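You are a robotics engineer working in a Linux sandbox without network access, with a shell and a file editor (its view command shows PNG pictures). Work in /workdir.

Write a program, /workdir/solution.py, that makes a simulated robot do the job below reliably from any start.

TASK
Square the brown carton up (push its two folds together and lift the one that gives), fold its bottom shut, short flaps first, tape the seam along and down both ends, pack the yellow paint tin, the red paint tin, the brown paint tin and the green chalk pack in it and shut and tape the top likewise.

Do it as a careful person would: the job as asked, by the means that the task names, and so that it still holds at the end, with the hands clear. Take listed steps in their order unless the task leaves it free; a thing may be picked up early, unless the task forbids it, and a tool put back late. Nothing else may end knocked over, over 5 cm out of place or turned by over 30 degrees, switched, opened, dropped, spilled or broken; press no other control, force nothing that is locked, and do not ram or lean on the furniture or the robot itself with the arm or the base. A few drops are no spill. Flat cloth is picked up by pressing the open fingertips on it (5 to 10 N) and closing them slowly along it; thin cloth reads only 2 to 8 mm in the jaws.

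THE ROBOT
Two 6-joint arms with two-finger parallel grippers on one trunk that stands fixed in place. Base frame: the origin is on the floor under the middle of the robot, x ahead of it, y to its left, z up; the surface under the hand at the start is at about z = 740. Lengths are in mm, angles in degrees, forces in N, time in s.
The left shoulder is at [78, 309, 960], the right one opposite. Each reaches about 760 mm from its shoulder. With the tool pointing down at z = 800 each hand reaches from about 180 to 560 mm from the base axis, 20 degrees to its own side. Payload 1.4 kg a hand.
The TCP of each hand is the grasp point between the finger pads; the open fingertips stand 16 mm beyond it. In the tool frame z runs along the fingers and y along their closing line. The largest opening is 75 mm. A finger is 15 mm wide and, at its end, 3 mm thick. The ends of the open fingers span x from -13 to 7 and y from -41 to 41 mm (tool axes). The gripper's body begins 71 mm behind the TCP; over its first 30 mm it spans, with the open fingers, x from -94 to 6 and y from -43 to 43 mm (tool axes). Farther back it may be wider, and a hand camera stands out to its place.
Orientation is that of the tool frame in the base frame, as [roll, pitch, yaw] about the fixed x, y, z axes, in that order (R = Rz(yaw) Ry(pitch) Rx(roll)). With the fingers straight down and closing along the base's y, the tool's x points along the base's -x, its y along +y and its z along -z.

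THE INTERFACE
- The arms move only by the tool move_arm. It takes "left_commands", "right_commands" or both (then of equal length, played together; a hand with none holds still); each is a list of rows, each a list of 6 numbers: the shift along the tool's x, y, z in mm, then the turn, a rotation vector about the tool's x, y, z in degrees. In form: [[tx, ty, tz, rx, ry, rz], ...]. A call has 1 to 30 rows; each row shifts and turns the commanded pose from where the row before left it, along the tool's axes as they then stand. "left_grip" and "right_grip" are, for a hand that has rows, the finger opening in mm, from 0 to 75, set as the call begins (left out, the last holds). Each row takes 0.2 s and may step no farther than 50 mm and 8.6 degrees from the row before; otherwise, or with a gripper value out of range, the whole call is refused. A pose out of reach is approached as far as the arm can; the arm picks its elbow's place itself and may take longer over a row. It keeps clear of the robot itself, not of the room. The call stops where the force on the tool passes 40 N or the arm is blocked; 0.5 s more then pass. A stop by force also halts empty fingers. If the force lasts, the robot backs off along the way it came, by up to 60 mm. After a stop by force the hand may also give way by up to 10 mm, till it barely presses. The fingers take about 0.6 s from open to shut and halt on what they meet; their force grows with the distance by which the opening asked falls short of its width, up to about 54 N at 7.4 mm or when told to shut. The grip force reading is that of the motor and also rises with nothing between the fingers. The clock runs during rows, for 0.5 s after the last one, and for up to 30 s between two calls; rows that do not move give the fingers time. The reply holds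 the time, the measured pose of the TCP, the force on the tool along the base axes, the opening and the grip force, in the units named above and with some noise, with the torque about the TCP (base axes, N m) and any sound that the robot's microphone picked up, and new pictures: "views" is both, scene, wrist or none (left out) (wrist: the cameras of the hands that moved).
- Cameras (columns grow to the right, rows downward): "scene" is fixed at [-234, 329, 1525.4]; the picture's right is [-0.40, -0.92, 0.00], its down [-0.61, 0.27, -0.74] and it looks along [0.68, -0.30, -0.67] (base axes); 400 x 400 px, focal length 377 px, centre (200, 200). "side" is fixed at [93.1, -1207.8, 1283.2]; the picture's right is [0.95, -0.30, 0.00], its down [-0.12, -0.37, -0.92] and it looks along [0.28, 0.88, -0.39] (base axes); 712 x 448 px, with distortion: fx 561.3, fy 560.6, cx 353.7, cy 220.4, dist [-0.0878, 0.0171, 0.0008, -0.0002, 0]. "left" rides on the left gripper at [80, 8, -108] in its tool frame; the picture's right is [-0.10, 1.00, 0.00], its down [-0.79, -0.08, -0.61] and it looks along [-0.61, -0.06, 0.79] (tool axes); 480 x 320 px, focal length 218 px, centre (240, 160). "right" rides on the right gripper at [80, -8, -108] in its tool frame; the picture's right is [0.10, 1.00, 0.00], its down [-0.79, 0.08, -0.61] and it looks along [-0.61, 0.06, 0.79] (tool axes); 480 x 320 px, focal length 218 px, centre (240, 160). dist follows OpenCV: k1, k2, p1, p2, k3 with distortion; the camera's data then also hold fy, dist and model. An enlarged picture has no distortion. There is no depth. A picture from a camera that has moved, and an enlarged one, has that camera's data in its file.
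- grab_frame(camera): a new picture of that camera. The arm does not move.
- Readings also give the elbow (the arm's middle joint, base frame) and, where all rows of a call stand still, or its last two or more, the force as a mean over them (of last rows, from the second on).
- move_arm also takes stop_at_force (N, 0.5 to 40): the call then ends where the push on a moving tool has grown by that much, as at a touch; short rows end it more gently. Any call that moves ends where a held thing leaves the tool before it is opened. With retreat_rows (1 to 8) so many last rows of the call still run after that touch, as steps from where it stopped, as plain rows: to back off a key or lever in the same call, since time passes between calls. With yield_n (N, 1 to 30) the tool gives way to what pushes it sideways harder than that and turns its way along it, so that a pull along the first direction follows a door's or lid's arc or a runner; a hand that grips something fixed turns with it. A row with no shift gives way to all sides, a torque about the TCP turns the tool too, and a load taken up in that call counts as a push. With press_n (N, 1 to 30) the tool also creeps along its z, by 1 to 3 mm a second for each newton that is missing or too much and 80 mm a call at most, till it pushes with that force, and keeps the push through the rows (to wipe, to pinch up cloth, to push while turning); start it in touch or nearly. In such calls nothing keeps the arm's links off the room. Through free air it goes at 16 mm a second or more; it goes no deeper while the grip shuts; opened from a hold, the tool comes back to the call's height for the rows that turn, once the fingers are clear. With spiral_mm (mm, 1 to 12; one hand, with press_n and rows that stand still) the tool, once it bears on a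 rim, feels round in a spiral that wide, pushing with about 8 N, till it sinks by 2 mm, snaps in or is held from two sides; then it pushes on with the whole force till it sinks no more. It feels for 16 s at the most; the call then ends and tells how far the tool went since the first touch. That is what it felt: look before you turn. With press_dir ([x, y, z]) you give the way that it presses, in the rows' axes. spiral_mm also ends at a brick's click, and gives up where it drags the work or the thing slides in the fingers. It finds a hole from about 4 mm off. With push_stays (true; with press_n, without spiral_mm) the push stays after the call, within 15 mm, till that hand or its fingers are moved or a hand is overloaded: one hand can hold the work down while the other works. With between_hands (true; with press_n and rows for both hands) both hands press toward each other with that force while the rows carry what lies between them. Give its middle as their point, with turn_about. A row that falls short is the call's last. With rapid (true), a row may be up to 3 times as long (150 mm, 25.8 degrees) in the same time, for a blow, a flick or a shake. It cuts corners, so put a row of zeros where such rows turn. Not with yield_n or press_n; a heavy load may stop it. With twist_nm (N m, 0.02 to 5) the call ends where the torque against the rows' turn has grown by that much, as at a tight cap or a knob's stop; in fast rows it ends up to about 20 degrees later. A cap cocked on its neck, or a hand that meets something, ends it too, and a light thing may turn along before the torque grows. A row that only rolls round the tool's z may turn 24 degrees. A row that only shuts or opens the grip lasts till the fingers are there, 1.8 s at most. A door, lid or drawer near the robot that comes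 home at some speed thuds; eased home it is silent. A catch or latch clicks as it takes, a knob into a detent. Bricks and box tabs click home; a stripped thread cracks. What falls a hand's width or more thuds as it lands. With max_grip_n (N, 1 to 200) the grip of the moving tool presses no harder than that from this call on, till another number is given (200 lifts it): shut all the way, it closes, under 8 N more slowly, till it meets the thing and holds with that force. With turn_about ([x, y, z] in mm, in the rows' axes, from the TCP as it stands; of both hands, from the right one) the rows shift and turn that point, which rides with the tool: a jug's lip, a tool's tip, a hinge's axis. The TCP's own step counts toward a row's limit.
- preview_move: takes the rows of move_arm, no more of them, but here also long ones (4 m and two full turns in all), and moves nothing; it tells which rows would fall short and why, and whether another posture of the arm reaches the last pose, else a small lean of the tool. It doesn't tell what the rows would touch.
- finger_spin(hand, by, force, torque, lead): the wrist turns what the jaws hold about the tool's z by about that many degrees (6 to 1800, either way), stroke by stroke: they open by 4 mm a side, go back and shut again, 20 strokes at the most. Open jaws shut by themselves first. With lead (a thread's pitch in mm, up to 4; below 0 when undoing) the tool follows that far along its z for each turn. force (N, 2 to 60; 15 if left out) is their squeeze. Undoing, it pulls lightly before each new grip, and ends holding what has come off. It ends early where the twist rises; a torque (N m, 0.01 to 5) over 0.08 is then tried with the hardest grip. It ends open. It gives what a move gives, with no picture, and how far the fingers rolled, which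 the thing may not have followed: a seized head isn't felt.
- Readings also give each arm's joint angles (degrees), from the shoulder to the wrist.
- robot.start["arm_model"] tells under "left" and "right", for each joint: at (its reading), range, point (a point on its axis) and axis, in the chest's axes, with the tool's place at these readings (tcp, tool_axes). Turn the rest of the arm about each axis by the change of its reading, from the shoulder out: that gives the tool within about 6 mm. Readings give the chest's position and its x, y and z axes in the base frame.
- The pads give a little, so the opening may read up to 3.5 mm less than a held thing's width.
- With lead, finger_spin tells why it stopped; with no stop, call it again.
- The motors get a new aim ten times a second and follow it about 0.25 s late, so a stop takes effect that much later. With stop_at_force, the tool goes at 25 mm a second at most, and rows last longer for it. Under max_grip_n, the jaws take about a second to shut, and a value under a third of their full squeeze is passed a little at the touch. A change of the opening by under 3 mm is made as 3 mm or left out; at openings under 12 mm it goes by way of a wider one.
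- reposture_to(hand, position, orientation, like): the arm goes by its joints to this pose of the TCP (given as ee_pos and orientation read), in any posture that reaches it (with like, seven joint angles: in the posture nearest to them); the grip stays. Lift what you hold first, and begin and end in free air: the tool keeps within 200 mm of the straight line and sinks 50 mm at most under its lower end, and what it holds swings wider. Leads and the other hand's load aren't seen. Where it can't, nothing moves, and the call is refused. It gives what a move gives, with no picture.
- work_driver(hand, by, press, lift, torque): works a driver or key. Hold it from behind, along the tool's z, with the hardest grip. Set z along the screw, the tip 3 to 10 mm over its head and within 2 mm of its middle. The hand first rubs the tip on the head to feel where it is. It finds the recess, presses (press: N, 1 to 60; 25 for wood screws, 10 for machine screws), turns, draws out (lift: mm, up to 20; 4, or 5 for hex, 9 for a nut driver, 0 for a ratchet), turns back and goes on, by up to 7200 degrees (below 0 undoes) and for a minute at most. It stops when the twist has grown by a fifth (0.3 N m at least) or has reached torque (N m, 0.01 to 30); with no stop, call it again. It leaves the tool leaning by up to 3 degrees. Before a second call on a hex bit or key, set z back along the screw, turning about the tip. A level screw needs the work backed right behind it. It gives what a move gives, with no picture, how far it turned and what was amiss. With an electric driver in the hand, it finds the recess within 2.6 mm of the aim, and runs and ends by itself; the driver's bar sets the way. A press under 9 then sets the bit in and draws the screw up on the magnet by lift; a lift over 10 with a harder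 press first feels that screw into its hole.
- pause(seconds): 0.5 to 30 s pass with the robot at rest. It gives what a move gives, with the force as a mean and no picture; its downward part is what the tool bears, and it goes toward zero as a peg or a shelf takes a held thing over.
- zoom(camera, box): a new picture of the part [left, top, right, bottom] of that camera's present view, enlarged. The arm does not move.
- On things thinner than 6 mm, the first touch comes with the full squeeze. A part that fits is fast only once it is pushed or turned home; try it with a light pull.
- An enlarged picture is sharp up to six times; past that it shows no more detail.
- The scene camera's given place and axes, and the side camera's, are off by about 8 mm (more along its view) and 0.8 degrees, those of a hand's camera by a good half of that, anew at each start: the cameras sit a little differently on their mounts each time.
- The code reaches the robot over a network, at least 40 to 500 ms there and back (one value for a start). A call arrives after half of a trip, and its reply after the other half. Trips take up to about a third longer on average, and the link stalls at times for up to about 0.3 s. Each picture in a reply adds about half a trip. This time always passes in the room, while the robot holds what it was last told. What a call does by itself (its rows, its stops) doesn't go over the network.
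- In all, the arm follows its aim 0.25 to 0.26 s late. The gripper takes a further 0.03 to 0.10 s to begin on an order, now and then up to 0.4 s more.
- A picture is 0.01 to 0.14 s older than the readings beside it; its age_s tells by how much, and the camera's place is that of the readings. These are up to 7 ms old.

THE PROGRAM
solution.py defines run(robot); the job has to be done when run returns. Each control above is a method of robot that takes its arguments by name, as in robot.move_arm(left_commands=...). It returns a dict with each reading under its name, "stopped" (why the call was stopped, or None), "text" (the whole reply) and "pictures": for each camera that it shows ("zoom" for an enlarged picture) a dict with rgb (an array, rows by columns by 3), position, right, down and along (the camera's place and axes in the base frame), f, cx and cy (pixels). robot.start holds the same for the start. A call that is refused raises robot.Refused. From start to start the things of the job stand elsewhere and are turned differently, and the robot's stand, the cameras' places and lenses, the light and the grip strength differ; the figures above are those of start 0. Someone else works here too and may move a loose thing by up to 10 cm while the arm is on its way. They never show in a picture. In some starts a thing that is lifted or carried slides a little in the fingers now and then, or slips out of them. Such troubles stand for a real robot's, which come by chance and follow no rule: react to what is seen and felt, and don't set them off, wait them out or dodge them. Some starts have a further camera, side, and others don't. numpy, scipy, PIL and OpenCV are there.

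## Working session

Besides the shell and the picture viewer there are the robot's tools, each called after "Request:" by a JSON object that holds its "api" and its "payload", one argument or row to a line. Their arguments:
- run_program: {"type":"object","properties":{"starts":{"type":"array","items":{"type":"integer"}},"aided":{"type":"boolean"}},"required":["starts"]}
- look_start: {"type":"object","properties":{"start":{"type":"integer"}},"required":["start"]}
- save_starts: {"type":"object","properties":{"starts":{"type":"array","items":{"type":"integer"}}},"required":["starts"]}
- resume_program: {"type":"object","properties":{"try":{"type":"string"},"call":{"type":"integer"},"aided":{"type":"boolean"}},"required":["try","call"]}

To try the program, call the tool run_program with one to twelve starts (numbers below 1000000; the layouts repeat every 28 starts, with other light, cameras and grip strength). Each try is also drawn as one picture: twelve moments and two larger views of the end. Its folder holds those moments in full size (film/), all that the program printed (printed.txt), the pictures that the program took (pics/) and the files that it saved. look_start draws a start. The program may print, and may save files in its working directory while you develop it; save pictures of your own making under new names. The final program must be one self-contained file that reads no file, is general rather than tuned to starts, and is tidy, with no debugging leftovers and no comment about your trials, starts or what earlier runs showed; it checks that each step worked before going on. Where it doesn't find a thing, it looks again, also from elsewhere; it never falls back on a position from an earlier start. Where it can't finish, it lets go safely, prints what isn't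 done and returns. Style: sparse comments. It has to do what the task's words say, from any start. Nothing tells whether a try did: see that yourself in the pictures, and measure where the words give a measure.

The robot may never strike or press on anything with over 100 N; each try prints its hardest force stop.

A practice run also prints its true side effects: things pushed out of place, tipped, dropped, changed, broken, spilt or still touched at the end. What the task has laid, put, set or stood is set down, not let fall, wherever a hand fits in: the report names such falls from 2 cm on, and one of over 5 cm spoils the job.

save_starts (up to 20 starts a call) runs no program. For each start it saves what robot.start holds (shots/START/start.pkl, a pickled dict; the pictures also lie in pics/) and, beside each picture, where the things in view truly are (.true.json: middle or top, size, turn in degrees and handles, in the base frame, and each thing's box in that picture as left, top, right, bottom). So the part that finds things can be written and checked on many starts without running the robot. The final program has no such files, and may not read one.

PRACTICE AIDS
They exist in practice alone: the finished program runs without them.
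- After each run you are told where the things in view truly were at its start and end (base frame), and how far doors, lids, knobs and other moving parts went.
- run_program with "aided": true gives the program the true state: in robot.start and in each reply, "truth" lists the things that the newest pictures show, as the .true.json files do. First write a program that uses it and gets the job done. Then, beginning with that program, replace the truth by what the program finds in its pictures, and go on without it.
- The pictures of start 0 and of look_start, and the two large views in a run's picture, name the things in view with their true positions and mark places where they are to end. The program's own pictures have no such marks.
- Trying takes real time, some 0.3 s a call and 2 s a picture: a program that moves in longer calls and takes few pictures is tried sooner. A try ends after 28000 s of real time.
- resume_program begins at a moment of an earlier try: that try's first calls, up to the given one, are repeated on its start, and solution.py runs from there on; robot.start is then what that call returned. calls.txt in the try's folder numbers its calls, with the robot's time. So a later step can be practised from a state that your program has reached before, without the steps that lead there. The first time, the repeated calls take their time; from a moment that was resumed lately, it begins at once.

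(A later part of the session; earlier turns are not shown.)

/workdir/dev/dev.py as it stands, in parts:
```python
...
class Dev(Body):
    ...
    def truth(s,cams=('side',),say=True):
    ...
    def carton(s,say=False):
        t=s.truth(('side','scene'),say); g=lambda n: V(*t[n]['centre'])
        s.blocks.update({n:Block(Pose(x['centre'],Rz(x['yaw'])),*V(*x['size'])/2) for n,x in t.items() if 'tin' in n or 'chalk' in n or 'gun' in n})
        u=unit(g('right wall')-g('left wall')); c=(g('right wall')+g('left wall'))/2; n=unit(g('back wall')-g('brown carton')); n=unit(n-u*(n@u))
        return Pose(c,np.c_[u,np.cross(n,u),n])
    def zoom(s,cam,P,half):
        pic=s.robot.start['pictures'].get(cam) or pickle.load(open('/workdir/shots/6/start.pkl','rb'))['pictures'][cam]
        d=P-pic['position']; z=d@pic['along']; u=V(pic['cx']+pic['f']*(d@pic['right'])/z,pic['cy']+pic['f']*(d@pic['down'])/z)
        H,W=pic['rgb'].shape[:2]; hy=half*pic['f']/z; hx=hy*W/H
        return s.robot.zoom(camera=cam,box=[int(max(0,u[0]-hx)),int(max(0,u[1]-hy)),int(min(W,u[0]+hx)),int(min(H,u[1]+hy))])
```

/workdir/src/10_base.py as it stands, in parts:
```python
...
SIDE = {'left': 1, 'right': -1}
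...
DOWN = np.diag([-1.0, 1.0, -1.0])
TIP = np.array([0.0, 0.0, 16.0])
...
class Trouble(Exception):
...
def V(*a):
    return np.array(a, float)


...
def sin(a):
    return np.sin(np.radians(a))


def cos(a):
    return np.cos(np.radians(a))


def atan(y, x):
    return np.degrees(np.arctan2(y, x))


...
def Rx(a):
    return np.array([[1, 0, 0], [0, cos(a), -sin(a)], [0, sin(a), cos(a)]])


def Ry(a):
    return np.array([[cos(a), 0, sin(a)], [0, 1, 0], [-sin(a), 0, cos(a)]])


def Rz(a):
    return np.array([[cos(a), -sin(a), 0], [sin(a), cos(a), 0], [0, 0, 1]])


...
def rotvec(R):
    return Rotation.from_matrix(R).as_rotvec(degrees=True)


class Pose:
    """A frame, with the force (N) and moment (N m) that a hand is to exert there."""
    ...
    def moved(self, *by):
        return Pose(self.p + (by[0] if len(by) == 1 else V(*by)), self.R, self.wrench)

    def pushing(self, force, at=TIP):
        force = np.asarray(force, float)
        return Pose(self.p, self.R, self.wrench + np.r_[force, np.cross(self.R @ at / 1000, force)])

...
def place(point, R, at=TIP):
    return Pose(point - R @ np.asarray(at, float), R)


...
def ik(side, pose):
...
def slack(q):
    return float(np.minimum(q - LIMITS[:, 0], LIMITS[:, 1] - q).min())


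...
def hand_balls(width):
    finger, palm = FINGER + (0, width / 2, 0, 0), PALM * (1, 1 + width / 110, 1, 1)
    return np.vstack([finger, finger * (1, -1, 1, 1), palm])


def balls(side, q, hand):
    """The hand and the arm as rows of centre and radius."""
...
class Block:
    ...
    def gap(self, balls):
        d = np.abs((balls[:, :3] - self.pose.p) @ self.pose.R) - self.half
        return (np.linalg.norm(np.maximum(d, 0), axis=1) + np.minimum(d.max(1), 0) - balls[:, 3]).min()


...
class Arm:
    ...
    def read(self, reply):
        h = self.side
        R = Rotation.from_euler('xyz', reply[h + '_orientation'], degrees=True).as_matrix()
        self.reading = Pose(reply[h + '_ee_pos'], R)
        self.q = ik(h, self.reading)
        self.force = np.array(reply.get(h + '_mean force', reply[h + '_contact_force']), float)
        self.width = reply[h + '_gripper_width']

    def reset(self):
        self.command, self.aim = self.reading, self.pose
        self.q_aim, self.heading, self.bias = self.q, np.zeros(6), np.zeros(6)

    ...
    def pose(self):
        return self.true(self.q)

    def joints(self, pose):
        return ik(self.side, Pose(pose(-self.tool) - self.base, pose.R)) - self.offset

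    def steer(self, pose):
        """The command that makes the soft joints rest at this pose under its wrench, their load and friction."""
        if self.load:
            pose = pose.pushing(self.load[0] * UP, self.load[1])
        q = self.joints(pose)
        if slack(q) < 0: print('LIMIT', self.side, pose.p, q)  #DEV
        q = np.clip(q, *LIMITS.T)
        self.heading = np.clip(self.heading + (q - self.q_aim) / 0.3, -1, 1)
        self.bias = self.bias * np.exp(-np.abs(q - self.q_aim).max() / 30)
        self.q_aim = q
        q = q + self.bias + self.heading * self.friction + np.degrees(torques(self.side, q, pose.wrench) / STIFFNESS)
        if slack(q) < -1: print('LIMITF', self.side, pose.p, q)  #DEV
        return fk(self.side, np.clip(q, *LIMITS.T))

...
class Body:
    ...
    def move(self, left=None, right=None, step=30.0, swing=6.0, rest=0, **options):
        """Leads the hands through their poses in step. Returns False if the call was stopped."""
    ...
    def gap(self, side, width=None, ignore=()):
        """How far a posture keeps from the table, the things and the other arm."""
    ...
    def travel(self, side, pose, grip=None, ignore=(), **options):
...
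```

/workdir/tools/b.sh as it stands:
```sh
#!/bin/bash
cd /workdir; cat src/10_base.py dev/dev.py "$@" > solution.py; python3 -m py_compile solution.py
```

Request:
{"api": "resume_program", "payload": {
  "try": "025_start6",
  "call": 35,
  "aided": true
}}

```text
start 6: the program ran to its end; ended at 78 s after 50 calls; force stops 0; side effects: none; picture: runs/031_start6/film.png
truly, at the start (base frame, mm): brown carton middle [420.0, -60.0, 742.0], turned -90.0 degrees; yellow paint tin middle [457.0, 199.0, 759.0], turned 2.0 degrees; brown carton inside top [375.0, -60.0, 813.0], turned -90.0 degrees; red paint tin middle [604.0, 130.0, 759.0], turned -175.0 degrees; brown paint tin middle [474.0, 302.0, 759.0], turned -159.0 degrees; green chalk pack middle [342.0, 296.0, 753.0], turned -70.0 degrees; brown carton left bottom flap middle [338.0, -30.0, 748.0], turned to 0.0 degrees (shut 90.0, open 0.0); brown carton front bottom flap middle [334.0, -60.0, 742.0], turned to 0.0 degrees (shut 90.0, open 0.0); brown carton left wall middle [420.0, -30.0, 748.0], turned to 2.0 degrees (shut 90.0, open 0.0); brown carton back bottom flap middle [334.0, -200.0, 751.0], turned to 0.0 degrees (shut 90.0, open 0.0); brown carton right bottom flap middle [338.0, -230.0, 744.0], turned to -0.0 degrees (shut 90.0, open 0.0); brown carton back wall middle [420.0, -200.0, 751.0], turned to 178.0 degrees (shut 90.0, open 0.0); brown carton left top flap middle [502.0, -30.0, 748.0], turned to 0.0 degrees (shut 90.0, open 0.0); brown carton front top flap middle [506.0, -60.0, 742.0], turned to 0.0 degrees (shut 90.0, open 0.0); brown carton right wall middle [420.0, -230.0, 744.0], turned to 2.0 degrees (shut 90.0, open 0.0); brown carton back top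 flap middle [506.0, -200.0, 751.0], turned to 0.0 degrees (shut 90.0, open 0.0)
truly, at the end (base frame, mm): brown carton middle [436.0, -39.0, 742.0], turned -86.0 degrees; yellow paint tin middle [457.0, 199.0, 759.0], turned 2.0 degrees; red paint tin middle [604.0, 130.0, 759.0], turned -175.0 degrees; brown paint tin middle [474.0, 302.0, 759.0], turned -159.0 degrees; green chalk pack middle [342.0, 296.0, 753.0], turned -70.0 degrees; brown carton right wall middle [444.0, -146.0, 813.0], turned to 85.3 degrees (shut 90.0, open 0.0); brown carton left wall middle [428.0, 57.0, 814.0], turned to 85.3 degrees (shut 90.0, open 0.0); brown carton right bottom flap middle [362.0, -152.0, 813.0], turned to -0.0 degrees (shut 90.0, open 0.0); brown carton left bottom flap middle [346.0, 51.0, 814.0], turned to 0.0 degrees (shut 90.0, open 0.0); brown carton right top flap middle [526.0, -139.0, 813.0], turned to -0.0 degrees (shut 90.0, open 0.0); brown carton left top flap middle [511.0, 64.0, 814.0], turned to 0.0 degrees (shut 90.0, open 0.0); brown carton back wall middle [437.0, -50.0, 885.0], turned to 94.7 degrees (shut 90.0, open 0.0); brown carton back bottom flap middle [351.0, -57.0, 885.0], turned to 0.0 degrees (shut 90.0, open 0.0); brown carton back top flap middle [523.0, -43.0, 885.0], turned to 0.0 degrees (shut 90.0, open 0.0); brown carton front bottom flap middle [350.0, -45.0, 742.0], turned to 1.0 degrees (shut 90.0, open 0.0); brown carton front top flap middle [522.0, -32.0, 742.0], turned to 0.0 degrees (shut 90.0, open 0.0)
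truly, parts that move: brown carton left bottom flap turns from 90 (shut) to 0 (open) degrees: 0 at the start, 0 to 0 on the way, 0 at the end; brown carton front bottom flap turns from 90 (shut) to 0 (open) degrees: 0 at the start, 0 to 1 on the way, 1 at the end; brown carton left wall turns from 90 (shut) to 0 (open) degrees: 2 at the start, 2 to 90.7 on the way, 85.3 at the end; brown carton back bottom flap turns from 90 (shut) to 0 (open) degrees: 0 at the start, 0 to 0 on the way, 0 at the end; brown carton right bottom flap turns from 90 (shut) to 0 (open) degrees: -0 at the start, -0 to -0 on the way, -0 at the end; brown carton back wall turns from 90 (shut) to 0 (open) degrees: 178 at the start, 89.3 to 178 on the way, 94.7 at the end; brown carton left top flap turns from 90 (shut) to 0 (open) degrees: 0 at the start, 0 to 0 on the way, 0 at the end; brown carton front top flap turns from 90 (shut) to 0 (open) degrees: 0 at the start, 0 to 0 on the way, 0 at the end
touch Lw [424.  60. 814.] Rw [ 425. -144.  813.] th 85.3 | L [422.9  65.7 821.9] [-3.2  2.2  2.7] R [ 420.7 -149.8  822.6] [ 0.1 -2.2  2.6]
F2 Lw [424.  60. 814.] Rw [ 425. -144.  813.] th 85.3 | L [423.   65.2 822.1] [1.6 4.8 1.3] R [ 419.7 -149.2  822. ] [ 0.6 -4.1  0.6]
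  lift Lw [424.  61. 814.] Rw [ 424. -143.  814.] th 85.9 | L [420.8  65.2 839.9] [-0.7  2.5 -3.1] R [ 419.5 -149.6  840.5] [-0.7 -2.6 -4.4]
F4 Lw [424.  59. 814.] Rw [ 424. -145.  814.] th 85.7 | L [422.4  64.5 821.5] [1.2 5.5 0. ] R [ 419.5 -148.9  821.3] [ 0.2 -5.   0.3]
  lift Lw [424.  60. 814.] Rw [ 423. -144.  817.] th 85.9 | L [421.8  64.6 840.3] [-0.7  3.7 -2.5] R [ 419.5 -148.7  840. ] [-1.1 -4.4 -3.6]
F6 Lw [424.  59. 814.] Rw [ 422. -145.  819.] th 85.9 | L [422.3  63.6 822.4] [-2.   7.8  3.5] R [ 418.  -148.3  819.9] [-2.1 -5.7  1.4]
  lift Lw [424.  59. 814.] Rw [ 422. -144.  823.] th 85.2 | L [421.1  63.9 840.1] [-1.4  6.8 -2.8] R [ 419.4 -148.   840.5] [ 0.2 -6.  -4.4]
touch Lw [426.  65. 814.] Rw [ 467. -135.  813.] th 85.7 | L [424.   71.5 817.5] [-0.7  2.9  2.4] R [ 446.5 -145.5  817.6] [ 0.5 -3.3  3.3]
F2 Lw [427.  64. 814.] Rw [ 453. -138.  814.] th 88.8 | L [424.7  70.  817.9] [-1.7  4.2  3.5] R [ 445.2 -143.2  816.9] [ 0.4 -3.6  3.4]
  lift Lw [427.  64. 814.] Rw [ 452. -138.  814.] th 89.1 | L [423.4  70.1 837.2] [ 1.6  3.6 -3.7] R [ 446.2 -143.1  836.9] [ 3.4 -1.6 -3.7]
F4 Lw [427.  64. 814.] Rw [ 449. -139.  814.] th 89.7 | L [424.   69.1 818.9] [-0.6  6.4  3.7] R [ 448.8 -142.5  818.7] [-0.5 -4.9  0.8]
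  lift Lw [427.  64. 814.] Rw [ 447. -139.  814.] th 90.0 | L [422.2  69.5 836.8] [ 2.1  4.1 -6. ] R [ 447.5 -142.2  836.4] [ 2.4 -4.4 -2.7]
F6 Lw [428.  64. 814.] Rw [ 445. -139.  814.] th 90.4 | L [423.4  69.  817.6] [-1.2  7.1  3.1] R [ 449.3 -141.4  820. ] [ 1.4 -6.7  2.4]
  lift Lw [428.  64. 814.] Rw [ 444. -139.  814.] th 90.6 | L [422.8  69.9 836.7] [ 0.9  6.6 -4.6] R [ 445.4 -141.3  836.7] [ 2.5 -6.9 -4.2]
```

```bash
cd /workdir; cat > dev/f10.py <<'E'
def run(robot):
    b=Dev(robot)
    def c(): return b.truth(say=False)['brown carton']['centre'][:2]
    for name,R,g,du,dv in (('flat leftwall',DOWN,0,-20,0),('flat backflap',DOWN,0,90,-80),('back42 back',Ry(-42)@DOWN,30,90,0),('outer42 back',Rx(42)@Ry(-10)@DOWN,0,90,0),('front25 back',Rx(25)@Rz(-90)@DOWN,30,90,0),('back35 back',Ry(-35)@DOWN,30,90,0)):
        c0=c(); at=V(c0[0]+dv,c0[1]-du,752)
        P=lambda y,z,N=0: place(at+V(0,y,z),R).pushing(V(0,0,-N))
        b.travel('right',P(0,50),g); b.move(right=P(0,8))
        for N in (5,):
            b.move(right=[P(0,2),P(0,2,N)],step=5); out=[]
            for y in (30,0):
                b.move(right=P(y,2,N),step=8); a=b.right
                out+=[(c()[1]-c0[1],round(a.pose(TIP)[1]-at[1]),a.force[1:].round(1).tolist())]
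            print(name,N,out)
        b.move(right=P(0,50))
E
tools/b.sh dev/f10.py
```

```text
(no output)
```

Request:
{"api": "run_program", "payload": {
  "starts": [6],
  "aided": true
}}

```text
start 6: the program ran to its end; ended at 55 s after 54 calls; force stops 0; side effects: none; picture: runs/032_start6/film.png
truly, at the start (base frame, mm): brown carton middle [420.0, -60.0, 742.0], turned -90.0 degrees; yellow paint tin middle [457.0, 199.0, 759.0], turned 2.0 degrees; brown carton inside top [375.0, -60.0, 813.0], turned -90.0 degrees; red paint tin middle [604.0, 130.0, 759.0], turned -175.0 degrees; brown paint tin middle [474.0, 302.0, 759.0], turned -159.0 degrees; green chalk pack middle [342.0, 296.0, 753.0], turned -70.0 degrees; brown carton left bottom flap middle [338.0, -30.0, 748.0], turned to 0.0 degrees (shut 90.0, open 0.0); brown carton front bottom flap middle [334.0, -60.0, 742.0], turned to 0.0 degrees (shut 90.0, open 0.0); brown carton left wall middle [420.0, -30.0, 748.0], turned to 2.0 degrees (shut 90.0, open 0.0); brown carton back bottom flap middle [334.0, -200.0, 751.0], turned to 0.0 degrees (shut 90.0, open 0.0); brown carton right bottom flap middle [338.0, -230.0, 744.0], turned to -0.0 degrees (shut 90.0, open 0.0); brown carton back wall middle [420.0, -200.0, 751.0], turned to 178.0 degrees (shut 90.0, open 0.0); brown carton left top flap middle [502.0, -30.0, 748.0], turned to 0.0 degrees (shut 90.0, open 0.0); brown carton front top flap middle [506.0, -60.0, 742.0], turned to 0.0 degrees (shut 90.0, open 0.0); brown carton right wall middle [420.0, -230.0, 744.0], turned to 2.0 degrees (shut 90.0, open 0.0); brown carton back top flap middle [506.0, -200.0, 751.0], turned to 0.0 degrees (shut 90.0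, open 0.0)
truly, at the end (base frame, mm): brown carton middle [421.0, -38.0, 742.0], turned -90.0 degrees; yellow paint tin middle [457.0, 199.0, 759.0], turned 2.0 degrees; brown carton inside top [377.0, -38.0, 813.0], turned -90.0 degrees; red paint tin middle [604.0, 130.0, 759.0], turned -175.0 degrees; brown paint tin middle [474.0, 302.0, 759.0], turned -159.0 degrees; green chalk pack middle [342.0, 296.0, 753.0], turned -70.0 degrees; brown carton back wall middle [422.0, -178.0, 751.0], turned to 178.0 degrees (shut 90.0, open 0.0); brown carton right wall middle [423.0, -208.0, 744.0], turned to 2.0 degrees (shut 90.0, open 0.0); brown carton back bottom flap middle [336.0, -179.0, 750.0], turned to 0.5 degrees (shut 90.0, open 0.0); brown carton right bottom flap middle [340.0, -209.0, 744.0], turned to -0.0 degrees (shut 90.0, open 0.0); brown carton back top flap middle [509.0, -177.0, 751.0], turned to 0.0 degrees (shut 90.0, open 0.0); brown carton front bottom flap middle [335.0, -39.0, 742.0], turned to 0.1 degrees (shut 90.0, open 0.0); brown carton right top flap middle [505.0, -207.0, 744.0], turned to -0.0 degrees (shut 90.0, open 0.0); brown carton left wall middle [421.0, -8.0, 748.0], turned to 2.0 degrees (shut 90.0, open 0.0); brown carton front top flap middle [508.0, -37.0, 742.0], turned to 0.1 degrees (shut 90.0, open 0.0); brown carton left bottom flap middle [339.0, -9.0, 748.0], turned to 0.0 degrees (shut 90.0, open 0.0)
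truly, parts that move: brown carton left bottom flap turns from 90 (shut) to 0 (open) degrees: 0 at the start, 0 to 0 on the way, 0 at the end; brown carton front bottom flap turns from 90 (shut) to 0 (open) degrees: 0 at the start, 0 to 0.1 on the way, 0.1 at the end; brown carton left wall turns from 90 (shut) to 0 (open) degrees: 2 at the start, 2 to 2 on the way, 2 at the end; brown carton back bottom flap turns from 90 (shut) to 0 (open) degrees: 0 at the start, 0 to 0.5 on the way, 0.5 at the end; brown carton right bottom flap turns from 90 (shut) to 0 (open) degrees: -0 at the start, -0.1 to -0 on the way, -0 at the end; brown carton back wall turns from 90 (shut) to 0 (open) degrees: 178 at the start, 178 to 178 on the way, 178 at the end; brown carton left top flap turns from 90 (shut) to 0 (open) degrees: 0 at the start, 0 to 0 on the way, 0 at the end; brown carton front top flap turns from 90 (shut) to 0 (open) degrees: 0 at the start, 0 to 0.1 on the way, 0.1 at the end
flat leftwall 5 [(6.0, 18, [-6.3, 2.3]), (-3.0, 4, [6.1, 0.4])]
flat backflap 5 [(10.0, 22, [-3.6, 2.6]), (0.0, 2, [6.0, -0.4])]
back42 back 5 [(13.0, 17, [-4.6, 5.6]), (7.0, 6, [4.6, 2.7])]
outer42 back 5 [(26.0, 24, [-4.2, 7.1]), (8.0, -1, [1.6, 4.5])]
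front25 back 5 [(22.0, 24, [-3.7, 6.0]), (4.0, 0, [1.5, 2.3])]
back35 back 5 [(12.0, 16, [-5.5, 6.4]), (6.0, 4, [4.9, 4.5])]
```

```bash
cd /workdir; cat > dev/f8.py <<'E'
def run(robot):
    b=Dev(robot,('025_start6',35))
    def H(side,B,out,F,cfg):
        s=-SIDE[side]; a,w0,roll,g,dz=cfg
        w=V(0,sin(w0),cos(w0)); u=V(s,0,0); z=-(u*cos(a)+w*sin(a)); x=(-u*sin(a)+w*cos(a))
        return (B@place(u*(107+out)+V(0,0,dz),np.c_[x,np.cross(z,x),z]@Rz(roll*s))).pushing(B.R@(-u*F))
    def rep(tag):
        t=b.truth(say=False); g=lambda n: V(*t[n]['centre'])
        print(tag,'Lw',g('left wall'),'Rw',g('right wall'),'th',t['left wall']['now'],'| L',b.left.pose(TIP),b.left.force,'R',b.right.pose(TIP),b.right.force)
        return t['left wall']['now']
    for cfg in ((42,0,0,45,48),(42,0,0,0,0),(42,0,-90,0,0),(42,0,-90,0,45),(20,0,-90,0,20)):
        B=b.carton(); B=Pose(B.p,Rz(atan(B.R[1,0],B.R[0,0]))); b.blocks['box']=Block(B,104,122,74)
        print(cfg,[round(slack(b.arms[h].joints(H(h,B,0,0,cfg)))) for h in SIDE])
        for h in SIDE: b.travel(h,H(h,B.moved(0,0,10),25,0,cfg),cfg[3])
        mv=lambda w,o,F: b.move(H('left',w,o,F,cfg),H('right',w,o,F,cfg),step=8)
        mv(B,0,0)
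        for F in (4,):
            mv(B,0,F); rep(f'F{F}')
            mv(B.moved(0,0,15),0,F); t=rep('  lift')
            mv(B,0,F)
        mv(B,0,0); mv(B,25,0)
E
tools/b.sh dev/f8.py
```

```text
(no output)
```

Request:
{"api": "resume_program", "payload": {
  "try": "025_start6",
  "call": 35,
  "aided": true
}}

```text
start 6: the program ran to its end; ended at 99 s after 60 calls; force stops 0; side effects: none; picture: runs/033_start6/film.png
truly, at the start (base frame, mm): brown carton middle [420.0, -60.0, 742.0], turned -90.0 degrees; yellow paint tin middle [457.0, 199.0, 759.0], turned 2.0 degrees; brown carton inside top [375.0, -60.0, 813.0], turned -90.0 degrees; red paint tin middle [604.0, 130.0, 759.0], turned -175.0 degrees; brown paint tin middle [474.0, 302.0, 759.0], turned -159.0 degrees; green chalk pack middle [342.0, 296.0, 753.0], turned -70.0 degrees; brown carton left bottom flap middle [338.0, -30.0, 748.0], turned to 0.0 degrees (shut 90.0, open 0.0); brown carton front bottom flap middle [334.0, -60.0, 742.0], turned to 0.0 degrees (shut 90.0, open 0.0); brown carton left wall middle [420.0, -30.0, 748.0], turned to 2.0 degrees (shut 90.0, open 0.0); brown carton back bottom flap middle [334.0, -200.0, 751.0], turned to 0.0 degrees (shut 90.0, open 0.0); brown carton right bottom flap middle [338.0, -230.0, 744.0], turned to -0.0 degrees (shut 90.0, open 0.0); brown carton back wall middle [420.0, -200.0, 751.0], turned to 178.0 degrees (shut 90.0, open 0.0); brown carton left top flap middle [502.0, -30.0, 748.0], turned to 0.0 degrees (shut 90.0, open 0.0); brown carton front top flap middle [506.0, -60.0, 742.0], turned to 0.0 degrees (shut 90.0, open 0.0); brown carton right wall middle [420.0, -230.0, 744.0], turned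 to 2.0 degrees (shut 90.0, open 0.0); brown carton back top flap middle [506.0, -200.0, 751.0], turned to 0.0 degrees (shut 90.0, open 0.0)
truly, at the end (base frame, mm): brown carton middle [422.0, -7.0, 742.0], turned -93.0 degrees; yellow paint tin middle [457.0, 199.0, 759.0], turned 2.0 degrees; red paint tin middle [604.0, 130.0, 759.0], turned -175.0 degrees; brown paint tin middle [474.0, 302.0, 759.0], turned -159.0 degrees; green chalk pack middle [342.0, 296.0, 753.0], turned -70.0 degrees; brown carton left wall middle [427.0, 69.0, 809.0], turned to 68.2 degrees (shut 90.0, open 0.0); brown carton right wall middle [415.0, -134.0, 808.0], turned to 68.2 degrees (shut 90.0, open 0.0); brown carton left top flap middle [509.0, 64.0, 809.0], turned to 0.0 degrees (shut 90.0, open 0.0); brown carton left bottom flap middle [344.0, 74.0, 809.0], turned to 0.0 degrees (shut 90.0, open 0.0); brown carton right top flap middle [497.0, -139.0, 808.0], turned to -0.0 degrees (shut 90.0, open 0.0); brown carton right bottom flap middle [333.0, -129.0, 808.0], turned to -0.0 degrees (shut 90.0, open 0.0); brown carton back wall middle [419.0, -58.0, 876.0], turned to 111.8 degrees (shut 90.0, open 0.0); brown carton back top flap middle [506.0, -63.0, 875.0], turned to 0.0 degrees (shut 90.0, open 0.0); brown carton back bottom flap middle [333.0, -53.0, 875.0], turned to 0.0 degrees (shut 90.0, open 0.0); brown carton front top flap middle [509.0, -12.0, 742.0], turned to 0.0 degrees (shut 90.0, open 0.0); brown carton front bottom flap middle [336.0, -2.0, 742.0], turned to 1.0 degrees (shut 90.0, open 0.0)
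truly, parts that move: brown carton left bottom flap turns from 90 (shut) to 0 (open) degrees: 0 at the start, 0 to 0 on the way, 0 at the end; brown carton front bottom flap turns from 90 (shut) to 0 (open) degrees: 0 at the start, 0 to 1 on the way, 1 at the end; brown carton left wall turns from 90 (shut) to 0 (open) degrees: 2 at the start, 2 to 85.9 on the way, 68.2 at the end; brown carton back bottom flap turns from 90 (shut) to 0 (open) degrees: 0 at the start, 0 to 0 on the way, 0 at the end; brown carton right bottom flap turns from 90 (shut) to 0 (open) degrees: -0 at the start, -0 to -0 on the way, -0 at the end; brown carton back wall turns from 90 (shut) to 0 (open) degrees: 178 at the start, 94.1 to 178 on the way, 111.8 at the end; brown carton left top flap turns from 90 (shut) to 0 (open) degrees: 0 at the start, 0 to 0 on the way, 0 at the end; brown carton front top flap turns from 90 (shut) to 0 (open) degrees: 0 at the start, 0 to 0 on the way, 0 at the end
(42, 0, 0, 45, 48) [12, 31]
F4 Lw [425.  62. 814.] Rw [ 421. -142.  813.] th 85.8 | L [423.5  64.2 860.8] [2.5 5.9 0.8] R [ 417.4 -148.7  857.2] [-5.5 -2.9  1. ]
  lift Lw [425.  62. 814.] Rw [ 420. -141.  815.] th 85.8 | L [422.7  64.2 873.5] [-0.4  6.  -3.2] R [ 417.9 -148.8  871.9] [-2.  -4.1 -3.7]
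(42, 0, 0, 0, 0) [12, 31]
F4 Lw [425.  59. 814.] Rw [ 416. -144.  816.] th 83.9 | L [423.2  65.1 812.6] [0.4 5.  2.8] R [ 418.8 -147.6  811.2] [ 0.2 -5.8  0.9]
  lift Lw [425.  60. 814.] Rw [ 416. -144.  819.] th 83.7 | L [422.   65.1 825.7] [ 2.6  2.8 -3.8] R [ 417.  -147.4  823.5] [ 1.4 -4.3 -4.4]
(42, 0, -90, 0, 0) [41, 41]
F4 Lw [425.  58. 812.] Rw [ 417. -145.  812.] th 77.4 | L [423.   64.8 813. ] [-2.1  5.6  3.1] R [ 415.7 -148.8  813.2] [-1.  -5.4  1.2]
  lift Lw [425.  59. 813.] Rw [ 414. -144.  822.] th 76.4 | L [423.7  63.3 826. ] [-0.5  4.8 -3. ] R [ 413.4 -147.7  824.5] [-2.9 -2.8 -2. ]
(42, 0, -90, 0, 45) [41, 41]
F4 Lw [425.  61. 813.] Rw [ 416. -142.  812.] th 80.2 | L [423.   61.  856.6] [3.1 4.5 2.1] R [ 414.5 -152.3  857. ] [ 0.6 -4.2  0.4]
  lift Lw [425.  62. 813.] Rw [ 415. -142.  822.] th 77.9 | L [422.3  59.8 869.4] [ 0.   4.1 -2.2] R [ 413.2 -151.6  867.7] [-0.3 -5.  -3.9]
(20, 0, -90, 0, 20) [19, 19]
F4 Lw [427.  59. 812.] Rw [ 415. -142.  837.] th 69.7 | L [422.4  62.3 833.4] [1.9 3.  0.7] R [ 412.8 -143.6  830.8] [-1.1 -2.5 -1.6]
  lift Lw [427.  61. 812.] Rw [ 416. -139.  848.] th 67.4 | L [419.6  61.8 843.4] [-0.1  1.2 -2.4] R [ 412.5 -141.6  845.2] [ 3.2 -3.1 -2.2]
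```

```bash
cd /workdir; python3 - <<'E'
s=open('dev/f8.py').read()
i=s.index("    for cfg in")
s=s[:i]+"""    cfg=(42,0,0,45,10)
    B=b.carton(); B=Pose(B.p,Rz(atan(B.R[1,0],B.R[0,0]))); b.blocks['box']=Block(B,104,122,74)
    for h in SIDE: b.travel(h,H(h,B.moved(0,0,10),25,0,cfg),cfg[3])
    mv=lambda w,o,F,**k: b.move(H('left',w,o,F,cfg),H('right',w,o,F,cfg),step=8,**k)
    mv(B,0,0); rep('touch')
    mv(B,0,0,press_n=4,between_hands=True,rest=5); rep('between'); print(b.reply['text'][:300])
    mv(B.moved(0,0,20),0,0,press_n=4,between_hands=True); rep('lift')
    for a in b.arms.values(): a.reset()
    mv(B,0,0); mv(B,70,0); rep('off')
    B=b.carton(); B=Pose(B.p,Rz(atan(B.R[1,0],B.R[0,0]))); cfg=(42,0,0,45,-25)
    b.move(right=[H('right',B,10,0,cfg),H('right',B,-3,0,cfg)],step=8); rep('one')
    b.move(right=H('right',B.moved(-12,30,0),-3,0,cfg),step=8); rep('oblique')
    b.move(right=H('right',B.moved(-12,50,10),-3,0,cfg),step=8); rep('up')
"""
open('dev/f8.py','w').write(s)
E
tools/b.sh dev/f8.py
```

```text
(no output)
```

Request:
{"api": "resume_program", "payload": {
  "try": "025_start6",
  "call": 35,
  "aided": true
}}

```text
start 6: the program ran to its end; ended at 57 s after 21 calls; force stops 0; side effects: carton right is still touched; carton left is still touched; picture: runs/034_start6/film.png
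truly, at the start (base frame, mm): brown carton middle [420.0, -60.0, 742.0], turned -90.0 degrees; yellow paint tin middle [457.0, 199.0, 759.0], turned 2.0 degrees; brown carton inside top [375.0, -60.0, 813.0], turned -90.0 degrees; red paint tin middle [604.0, 130.0, 759.0], turned -175.0 degrees; brown paint tin middle [474.0, 302.0, 759.0], turned -159.0 degrees; green chalk pack middle [342.0, 296.0, 753.0], turned -70.0 degrees; brown carton left bottom flap middle [338.0, -30.0, 748.0], turned to 0.0 degrees (shut 90.0, open 0.0); brown carton front bottom flap middle [334.0, -60.0, 742.0], turned to 0.0 degrees (shut 90.0, open 0.0); brown carton left wall middle [420.0, -30.0, 748.0], turned to 2.0 degrees (shut 90.0, open 0.0); brown carton back bottom flap middle [334.0, -200.0, 751.0], turned to 0.0 degrees (shut 90.0, open 0.0); brown carton right bottom flap middle [338.0, -230.0, 744.0], turned to -0.0 degrees (shut 90.0, open 0.0); brown carton back wall middle [420.0, -200.0, 751.0], turned to 178.0 degrees (shut 90.0, open 0.0); brown carton left top flap middle [502.0, -30.0, 748.0], turned to 0.0 degrees (shut 90.0, open 0.0); brown carton front top flap middle [506.0, -60.0, 742.0], turned to 0.0 degrees (shut 90.0, open 0.0); brown carton right wall middle [420.0, -230.0, 744.0], turned to 2.0 degrees (shut 90.0, open 0.0); brown carton back top flap middle [506.0, -200.0, 751.0], turned to 0.0 degrees (shut 90.0, open 0.0)
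truly, at the end (base frame, mm): brown carton middle [419.0, 24.0, 742.0], turned -91.0 degrees; yellow paint tin middle [457.0, 199.0, 759.0], turned 2.0 degrees; brown carton inside top [375.0, 25.0, 813.0], turned -91.0 degrees; red paint tin middle [604.0, 130.0, 759.0], turned -175.0 degrees; brown paint tin middle [474.0, 302.0, 759.0], turned -159.0 degrees; green chalk pack middle [342.0, 296.0, 753.0], turned -70.0 degrees; brown carton right wall middle [417.0, -85.0, 813.0], turned to 84.4 degrees (shut 90.0, open 0.0); brown carton left wall middle [421.0, 119.0, 814.0], turned to 84.4 degrees (shut 90.0, open 0.0); brown carton right bottom flap middle [335.0, -83.0, 813.0], turned to -0.0 degrees (shut 90.0, open 0.0); brown carton left top flap middle [503.0, 117.0, 814.0], turned to 0.0 degrees (shut 90.0, open 0.0); brown carton right top flap middle [499.0, -87.0, 813.0], turned to -0.0 degrees (shut 90.0, open 0.0); brown carton left bottom flap middle [339.0, 120.0, 814.0], turned to 0.0 degrees (shut 90.0, open 0.0); brown carton back wall middle [419.0, 10.0, 885.0], turned to 95.6 degrees (shut 90.0, open 0.0); brown carton back bottom flap middle [333.0, 12.0, 885.0], turned to 0.0 degrees (shut 90.0, open 0.0); brown carton back top flap middle [505.0, 8.0, 885.0], turned to 0.0 degrees (shut 90.0, open 0.0); brown carton front top flap middle [505.0, 22.0, 742.0], turned to 0.0 degrees (shut 90.0, open 0.0)
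truly, parts that move: brown carton left bottom flap turns from 90 (shut) to 0 (open) degrees: 0 at the start, 0 to 0 on the way, 0 at the end; brown carton front bottom flap turns from 90 (shut) to 0 (open) degrees: 0 at the start, 0 to 1 on the way, 1 at the end; brown carton left wall turns from 90 (shut) to 0 (open) degrees: 2 at the start, 2 to 85.3 on the way, 84.4 at the end; brown carton back bottom flap turns from 90 (shut) to 0 (open) degrees: 0 at the start, 0 to 0 on the way, 0 at the end; brown carton right bottom flap turns from 90 (shut) to 0 (open) degrees: -0 at the start, -0 to -0 on the way, -0 at the end; brown carton back wall turns from 90 (shut) to 0 (open) degrees: 178 at the start, 94.7 to 178 on the way, 95.6 at the end; brown carton left top flap turns from 90 (shut) to 0 (open) degrees: 0 at the start, 0 to 0 on the way, 0 at the end; brown carton front top flap turns from 90 (shut) to 0 (open) degrees: 0 at the start, 0 to 0 on the way, 0 at the end
touch Lw [425.  59. 814.] Rw [ 421. -144.  813.] th 84.5 | L [424.   65.2 824.1] [0.3 1.9 1.8] R [ 420.5 -150.1  822.5] [ 2.9 -2.6  1. ]
between Lw [425.  60. 814.] Rw [ 420. -144.  814.] th 84.5 | L [425.2  65.4 820.4] [1.  4.3 2.2] R [ 422.9 -148.6  820.5] [ 0.9 -4.7  1.4]
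time_s: 45.6
left_ee_pos: [431.5, 76.8, 823.3]
left_orientation: [174.5, -46.7, -85.4]
left_contact_force: [1.7, 5.0, 2.1]
left_mean force: [0.98, 4.26, 2.17]
left_moment: [-0.1, 0.03, -0.18]
left_gripper_width: 45.0
left_finger_force: 0.1
left_joint angles: [10.8, 41.4, 0.0, 107.9, 22.3, 43.6, 106.
lift Lw [425.  61. 814.] Rw [ 420. -143.  818.] th 84.5 | L [423.8  65.3 835.8] [-1.5  4.3 -1.9] R [ 423.3 -148.3  836.9] [-0.9 -5.  -1.8]
off Lw [425.  59. 814.] Rw [ 421. -145.  813.] th 84.4 | L [429.7 125.1 832.2] [-1.  -0.1  0.9] R [ 420.7 -210.3  832.4] [-5.4  3.4  1.9]
one Lw [423.  71. 814.] Rw [ 422. -133.  813.] th 84.4 | L [429.9 125.3 832.2] [-3.6 -0.9  1.4] R [ 419.8 -135.7  797.9] [ 3.6 -2.  -1.3]
oblique Lw [421. 100. 814.] Rw [ 419. -103.  813.] th 84.5 | L [430.  125.4 832.2] [-3.4 -1.4  0.6] R [ 406.9 -106.6  798.1] [ 5.4 -2.1 -2.5]
up Lw [421. 119. 814.] Rw [417. -85. 813.] th 84.4 | L [430.4 125.8 832.1] [-2.9 -1.9  1.6] R [407.5 -88.8 808.8] [ 3.8 -2.7 -3. ]
```

```bash
cd /workdir; cat > dev/f9.py <<'E'
def run(robot):
    b=Dev(robot,('025_start6',35))
    def th():
        t=b.truth(say=False); return t['left wall']['now'], t['brown carton']['centre'][:2]
    R=Ry(-20)@DOWN
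    for N in (2,4):
        B=b.carton(); top=B.p[2]+73.5
        P=lambda x,z,N=0: place(V(B.p[0]+x,B.p[1],top+z),R).pushing(V(0,0,-N))
        b.move(right=[P(10,30),P(10,6)],right_grip=0); 
        b.move(right=[P(10,0),P(10,0,N)],step=5); print(th(),b.right.pose(TIP),b.right.force)
        for x in (-20,10):
            b.move(right=P(x,0,N),step=8); print(th(),b.right.pose(TIP),b.right.force)
        b.move(right=P(10,30))
E
tools/b.sh dev/f9.py
```

```text
(no output)
```

Request:
{"api": "resume_program", "payload": {
  "try": "025_start6",
  "call": 35,
  "aided": true
}}

```text
start 6: the program ran to its end; ended at 50 s after 20 calls; force stops 0; side effects: none; picture: runs/035_start6/film.png
truly, at the start (base frame, mm): brown carton middle [420.0, -60.0, 742.0], turned -90.0 degrees; yellow paint tin middle [457.0, 199.0, 759.0], turned 2.0 degrees; brown carton inside top [375.0, -60.0, 813.0], turned -90.0 degrees; red paint tin middle [604.0, 130.0, 759.0], turned -175.0 degrees; brown paint tin middle [474.0, 302.0, 759.0], turned -159.0 degrees; green chalk pack middle [342.0, 296.0, 753.0], turned -70.0 degrees; brown carton left bottom flap middle [338.0, -30.0, 748.0], turned to 0.0 degrees (shut 90.0, open 0.0); brown carton front bottom flap middle [334.0, -60.0, 742.0], turned to 0.0 degrees (shut 90.0, open 0.0); brown carton left wall middle [420.0, -30.0, 748.0], turned to 2.0 degrees (shut 90.0, open 0.0); brown carton back bottom flap middle [334.0, -200.0, 751.0], turned to 0.0 degrees (shut 90.0, open 0.0); brown carton right bottom flap middle [338.0, -230.0, 744.0], turned to -0.0 degrees (shut 90.0, open 0.0); brown carton back wall middle [420.0, -200.0, 751.0], turned to 178.0 degrees (shut 90.0, open 0.0);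 brown carton left top flap middle [502.0, -30.0, 748.0], turned to 0.0 degrees (shut 90.0, open 0.0); brown carton front top flap middle [506.0, -60.0, 742.0], turned to 0.0 degrees (shut 90.0, open 0.0); brown carton right wall middle [420.0, -230.0, 744.0], turned to 2.0 degrees (shut 90.0, open 0.0); brown carton back top flap middle [506.0, -200.0, 751.0], turned to 0.0 degrees (shut 90.0, open 0.0)
truly, at the end (base frame, mm): yellow paint tin middle [457.0, 199.0, 759.0], turned 2.0 degrees; red paint tin middle [604.0, 130.0, 759.0], turned -175.0 degrees; brown paint tin middle [474.0, 302.0, 759.0], turned -159.0 degrees; green chalk pack middle [342.0, 296.0, 753.0], turned -70.0 degrees; brown carton back wall middle [437.0, -58.0, 882.0], turned to 102.0 degrees (shut 90.0, open 0.0); brown carton back bottom flap middle [350.0, -57.0, 882.0], turned to 0.0 degrees (shut 90.0, open 0.0); brown carton back top flap middle [523.0, -59.0, 882.0], turned to 0.0 degrees (shut 90.0, open 0.0); brown carton left wall middle [439.0, 58.0, 813.0], turned to 78.0 degrees (shut 90.0, open 0.0); brown carton right wall middle [435.0, -145.0, 812.0], turned to 78.0 degrees (shut 90.0, open 0.0); brown carton left bottom flap middle [356.0, 59.0, 813.0], turned to 0.0 degrees (shut 90.0, open 0.0); brown carton right bottom flap middle [353.0, -144.0, 812.0], turned to -0.0 degrees (shut 90.0, open 0.0); brown carton left top flap middle [521.0, 57.0, 813.0], turned to 0.0 degrees (shut 90.0, open 0.0); brown carton right top flap middle [518.0, -147.0, 812.0], turned to -0.0 degrees (shut 90.0, open 0.0); brown carton front bottom flap middle [351.0, -28.0, 743.0], turned to 1.2 degrees (shut 90.0, open 0.0); brown carton front top flap middle [523.0, -30.0, 742.0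], turned to 0.4 degrees (shut 90.0, open 0.0); carton leaflet middle [789.0, -150.0, 873.0], turned -90.0 degrees
truly, parts that move: brown carton left bottom flap turns from 90 (shut) to 0 (open) degrees: 0 at the start, 0 to 0 on the way, 0 at the end; brown carton front bottom flap turns from 90 (shut) to 0 (open) degrees: 0 at the start, 0 to 1.3 on the way, 1.2 at the end; brown carton left wall turns from 90 (shut) to 0 (open) degrees: 2 at the start, 2 to 85.3 on the way, 78 at the end; brown carton back bottom flap turns from 90 (shut) to 0 (open) degrees: 0 at the start, 0 to 0 on the way, 0 at the end; brown carton right bottom flap turns from 90 (shut) to 0 (open) degrees: -0 at the start, -0 to -0 on the way, -0 at the end; brown carton back wall turns from 90 (shut) to 0 (open) degrees: 178 at the start, 94.7 to 178 on the way, 102 at the end; brown carton left top flap turns from 90 (shut) to 0 (open) degrees: 0 at the start, 0 to 0 on the way, 0 at the end; brown carton front top flap turns from 90 (shut) to 0 (open) degrees: 0 at the start, 0 to 0.4 on the way, 0.4 at the end
(85.3, [423.0, -36.0]) [428.5 -40.6 884.1] [3.7 2.8 4.4]
(84.0, [423.0, -36.0]) [405.4 -43.5 885.3] [5.2 3.1 1.6]
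(83.3, [430.0, -35.0]) [426.8 -46.1 883.7] [-5.7 -3.5 -0.1]
(83.1, [430.0, -35.0]) [438.3 -46.4 883.1] [1.8 2.9 5.1]
(81.1, [426.0, -34.0]) [413.2 -47.6 883.5] [5.3 2.9 5. ]
(78.0, [437.0, -29.0]) [427.9 -52.5 881. ] [-6.2 -4.6  1.3]
```

```bash
cd /workdir; cat > scratch/k2.py <<'E'
exec(open('/workdir/src/10_base.py').read())
import itertools
np.set_printoptions(precision=0, suppress=True, linewidth=200)
hb=hand_balls(20)
def grasp(flap,along,beta,flip,bend):
    # box frame: x=u, y=v (bottom flaps at -y), z=toward back wall
    n,t,r,hv={'R':(V(1,0,0),V(0,0,1),101.7,47),'L':(V(-1,0,0),V(0,0,1),101.7,47),'K':(V(0,0,1),V(1,0,0),71.7,50.5)}[flap]
    d=V(0,-1,0)*cos(bend)+n*sin(bend); nn=n*cos(bend)+V(0,1,0)*sin(bend)
    p=n*r+V(0,-hv,0)+d*58+t*along
    z=-(d*cos(beta)+t*sin(beta)); y=flip*nn
    return Pose(p,np.c_[np.cross(y,z),y,z])
def sc(side,B,G):
    H=B@G; q=ik(side,H); s=slack(q)
    if s<-5: return s
    own=balls(side,q,hb)
    return min(s,(own[:,2]-own[:,3]).min()-750,Block(B,104,122,74).gap(own[14:])+5)
for cx,cy,y0 in ((430,-80,-90),(430,-80,-70),(490,-80,-90)):
  out=[]
  for side,flap,flip in itertools.product(SIDE,'RLK',(1,-1)):
    for along in ((-25,0,25) if flap!='K' else (-60,0,60)):
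      for beta in range(-60,61,10):
        for m0 in ((0,) if flap!='K' else (0,15,30)):
          s0=sc(side,Pose((cx,cy,813.5),Rz(y0)),grasp(flap,along,beta,flip,m0))
          if s0<3: continue
          for y1 in range(-180,180,30):
            s1=sc(side,Pose((cx,cy,870),Rz(y1)@Rx(-90)),grasp(flap,along,beta,flip,0 if flap=='K' else -8))
            out.append((round(min(s0,s1)),side,flap,flip,along,beta,m0,y1,round(s0),round(s1)))
  print(cx,cy,y0)
  for y1 in range(-180,180,30): print('  ',sorted([o for o in out if o[7]==y1])[::-1][:2])
E
python3 scratch/k2.py
```

```text
430 -80 -90
   [(21, 'right', 'K', -1, 0, 20, 30, -180, 21, 28), (21, 'right', 'K', -1, -60, 20, 30, -180, 33, 21)]
   [(21, 'right', 'K', -1, 0, 20, 30, -150, 21, 25), (20, 'right', 'K', -1, -60, 30, 30, -150, 26, 20)]
   [(14, 'right', 'K', -1, 0, 30, 30, -120, 14, 28), (12, 'right', 'K', -1, 0, 20, 30, -120, 21, 12)]
   [(19, 'left', 'K', 1, -60, -60, 30, -90, 19, 23), (14, 'right', 'K', 1, 60, 60, 30, -90, 14, 14)]
   [(27, 'left', 'K', 1, -60, -40, 30, -60, 27, 37), (24, 'left', 'K', 1, -60, -30, 30, -60, 34, 24)]
   [(34, 'left', 'K', 1, -60, -30, 30, -30, 34, 40), (27, 'left', 'K', 1, -60, -40, 30, -30, 27, 37)]
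   [(29, 'left', 'K', 1, -60, -30, 30, 0, 34, 29), (27, 'left', 'K', 1, -60, -40, 30, 0, 27, 37)]
   [(10, 'left', 'K', 1, 0, -50, 30, 30, 27, 10), (10, 'left', 'K', 1, 0, -50, 15, 30, 13, 10)]
   [(14, 'right', 'L', 1, 25, 30, 0, 60, 21, 14), (12, 'right', 'R', -1, 25, 40, 0, 60, 15, 12)]
   [(16, 'right', 'K', -1, -60, -20, 30, 90, 26, 16), (12, 'right', 'K', -1, -60, -20, 15, 90, 12, 16)]
   [(13, 'right', 'K', -1, 60, -20, 30, 120, 25, 13), (13, 'right', 'K', -1, 60, -20, 15, 120, 13, 13)]
   [(21, 'right', 'K', -1, 0, 20, 30, 150, 21, 21), (20, 'right', 'K', -1, -60, 30, 30, 150, 26, 20)]
430 -80 -70
   [(17, 'right', 'L', 1, 25, 30, 0, -180, 21, 17), (15, 'right', 'L', 1, 25, 20, 0, -180, 18, 15)]
   [(13, 'right', 'K', -1, 60, 40, 30, -150, 13, 37), (11, 'right', 'K', -1, 0, 50, 30, -150, 12, 11)]
   [(13, 'right', 'K', -1, 60, 40, 30, -120, 13, 37), (11, 'right', 'K', -1, 0, 50, 30, -120, 12, 11)]
   [(23, 'left', 'K', 1, -60, -60, 30, -90, 30, 23), (17, 'right', 'K', 1, 60, 50, 30, -90, 18, 17)]
   [(37, 'left', 'K', 1, -60, -40, 30, -60, 44, 37), (33, 'left', 'K', 1, -60, -40, 15, -60, 33, 37)]
   [(37, 'left', 'K', 1, -60, -40, 30, -30, 44, 37), (36, 'left', 'K', 1, -60, -30, 30, -30, 36, 40)]
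   [(37, 'left', 'K', 1, -60, -40, 30, 0, 44, 37), (33, 'left', 'K', 1, -60, -40, 15, 0, 33, 37)]
   [(29, 'left', 'L', -1, 25, 30, 0, 30, 29, 30), (28, 'left', 'L', -1, 25, 40, 0, 30, 33, 28)]
   [(28, 'left', 'L', -1, 25, 40, 0, 60, 33, 28), (21, 'left', 'L', -1, 25, 50, 0, 60, 26, 21)]
   [(21, 'right', 'K', -1, -60, -40, 30, 90, 21, 22), (19, 'right', 'K', -1, -60, -30, 30, 90, 24, 19)]
   [(13, 'right', 'K', -1, 60, -20, 30, 120, 20, 13), (12, 'right', 'K', 1, 60, -30, 30, 120, 13, 12)]
   [(22, 'right', 'K', 1, 60, 40, 30, 150, 27, 22), (21, 'right', 'K', 1, 60, 30, 30, 150, 21, 22)]
490 -80 -90
   [(23, 'right', 'K', -1, 0, 30, 30, -180, 23, 28), (21, 'right', 'K', -1, 0, 20, 30, -180, 28, 21)]
   [(23, 'right', 'K', -1, 0, 30, 30, -150, 23, 28), (18, 'right', 'K', -1, 60, 20, 30, -150, 18, 25)]
   [(18, 'right', 'K', -1, 0, 40, 30, -120, 19, 18), (15, 'right', 'K', -1, 60, 30, 30, -120, 15, 22)]
   [(3, 'right', 'K', 1, 60, 60, 30, -90, 19, 3), (3, 'right', 'K', 1, 60, 60, 15, -90, 10, 3)]
   [(29, 'left', 'K', 1, -60, -50, 30, -60, 31, 29), (23, 'left', 'K', 1, -60, -60, 30, -60, 29, 23)]
   [(35, 'left', 'K', 1, -60, -40, 30, -30, 35, 37), (29, 'left', 'K', 1, -60, -50, 30, -30, 31, 29)]
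   [(35, 'left', 'K', 1, -60, -40, 30, 0, 35, 37), (29, 'left', 'K', 1, -60, -50, 30, 0, 31, 29)]
   [(8, 'left', 'K', 1, 0, -60, 30, 30, 20, 8), (8, 'left', 'K', 1, 0, -60, 15, 30, 12, 8)]
   [(12, 'right', 'R', -1, 25, 40, 0, 60, 17, 12), (8, 'right', 'R', -1, 25, 50, 0, 60, 11, 8)]
   [(19, 'right', 'K', -1, -60, -30, 30, 90, 19, 21), (18, 'right', 'K', -1, -60, -20, 30, 90, 27, 18)]
   [(9, 'right', 'K', 1, -60, 20, 15, 120, 14, 9), (8, 'right', 'K', 1, -60, 20, 30, 120, 8, 9)]
   [(23, 'right', 'K', -1, 0, 30, 30, 150, 23, 26), (20, 'right', 'K', -1, -60, 30, 30, 150, 33, 20)]
```

```bash
cd /workdir; python3 - <<'E'
s=open('src/10_base.py').read()
s=s.replace("""        if slack(q) < 0: print('LIMIT', self.side, pose.p, q)  #DEV
""","""        if slack(q) < 0: print('LIMIT', self.side, pose.p, q)  #DEV
        if slack(q) < -15:
            raise Trouble('out of reach')
""")
open('src/10_base.py','w').write(s)
E
cat > dev/f11.py <<'E'
def grasp(along,beta,bend,depth=54):
    n,t=V(0,0,1),V(1,0,0); d=V(0,-1,0)*cos(bend)+n*sin(bend); y=n*cos(bend)+V(0,1,0)*sin(bend)
    z=-(d*cos(beta)+t*sin(beta))
    return Pose(n*71.7+V(0,-50.5,0)+d*depth+t*along,np.c_[np.cross(y,z),y,z])
def run(robot):
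    b=Dev(robot,('025_start6',35))
    B=b.carton(); B=Pose(B.p+B.R@V(0,0,0),Rz(atan(B.R[1,0],B.R[0,0]))); b.blocks['box']=Block(B,104,122,74)
    G=lambda bend: grasp(-50,-45,bend)
    g=B@G(28); g=g.moved(0,0,-22)
    b.travel('left',g@Pose((0,0,-55)),70,say=1)
    b.move(left=g,step=12,say=1,tr=1); b.zoom('scene',g.p,200)
    b.move(left=[g.moved(0,0,10)]*3,left_grip=0,say=1,tr=1); b.zoom('scene',g.p,200)
    def at(ph):
        z=740+73.5*cos(ph)+121.5*sin(ph)+np.interp(ph,[0,20,90],[0,20,30])
        return Pose((np.interp(ph,[0,90],[B.p[0],430]),np.interp(ph,[0,90],[B.p[1],-110]),z),Rz(np.interp(ph,[0,90],[-91,-65]))@Rx(-ph)),np.interp(ph,[0,30,90],[25,8,7])
    for p0,p1 in ((0,30),(30,60),(60,90)):
        W=[at(p) for p in np.linspace(p0,p1,7)[1:]]
        b.move([w@G(m) for w,m in W],say=1); c=b.carton(True); w=W[-1][0]; print(c.p-w.p,rotvec(w.R.T@c.R))
    w=w.moved(0,0,-30)
    b.move([w@G(7),w@G(0)],step=8,swing=3,say=1); c=b.carton(True); print(c.p-w.p,rotvec(w.R.T@c.R))
    b.move(left=[w@G(0)]*2,left_grip=40); b.move(left=w@G(0)@Pose((0,0,-60)),say=1);  c=b.carton(True); print(c.p-w.p,rotvec(w.R.T@c.R))
E
tools/b.sh dev/f11.py
```

```text
(no output)
```

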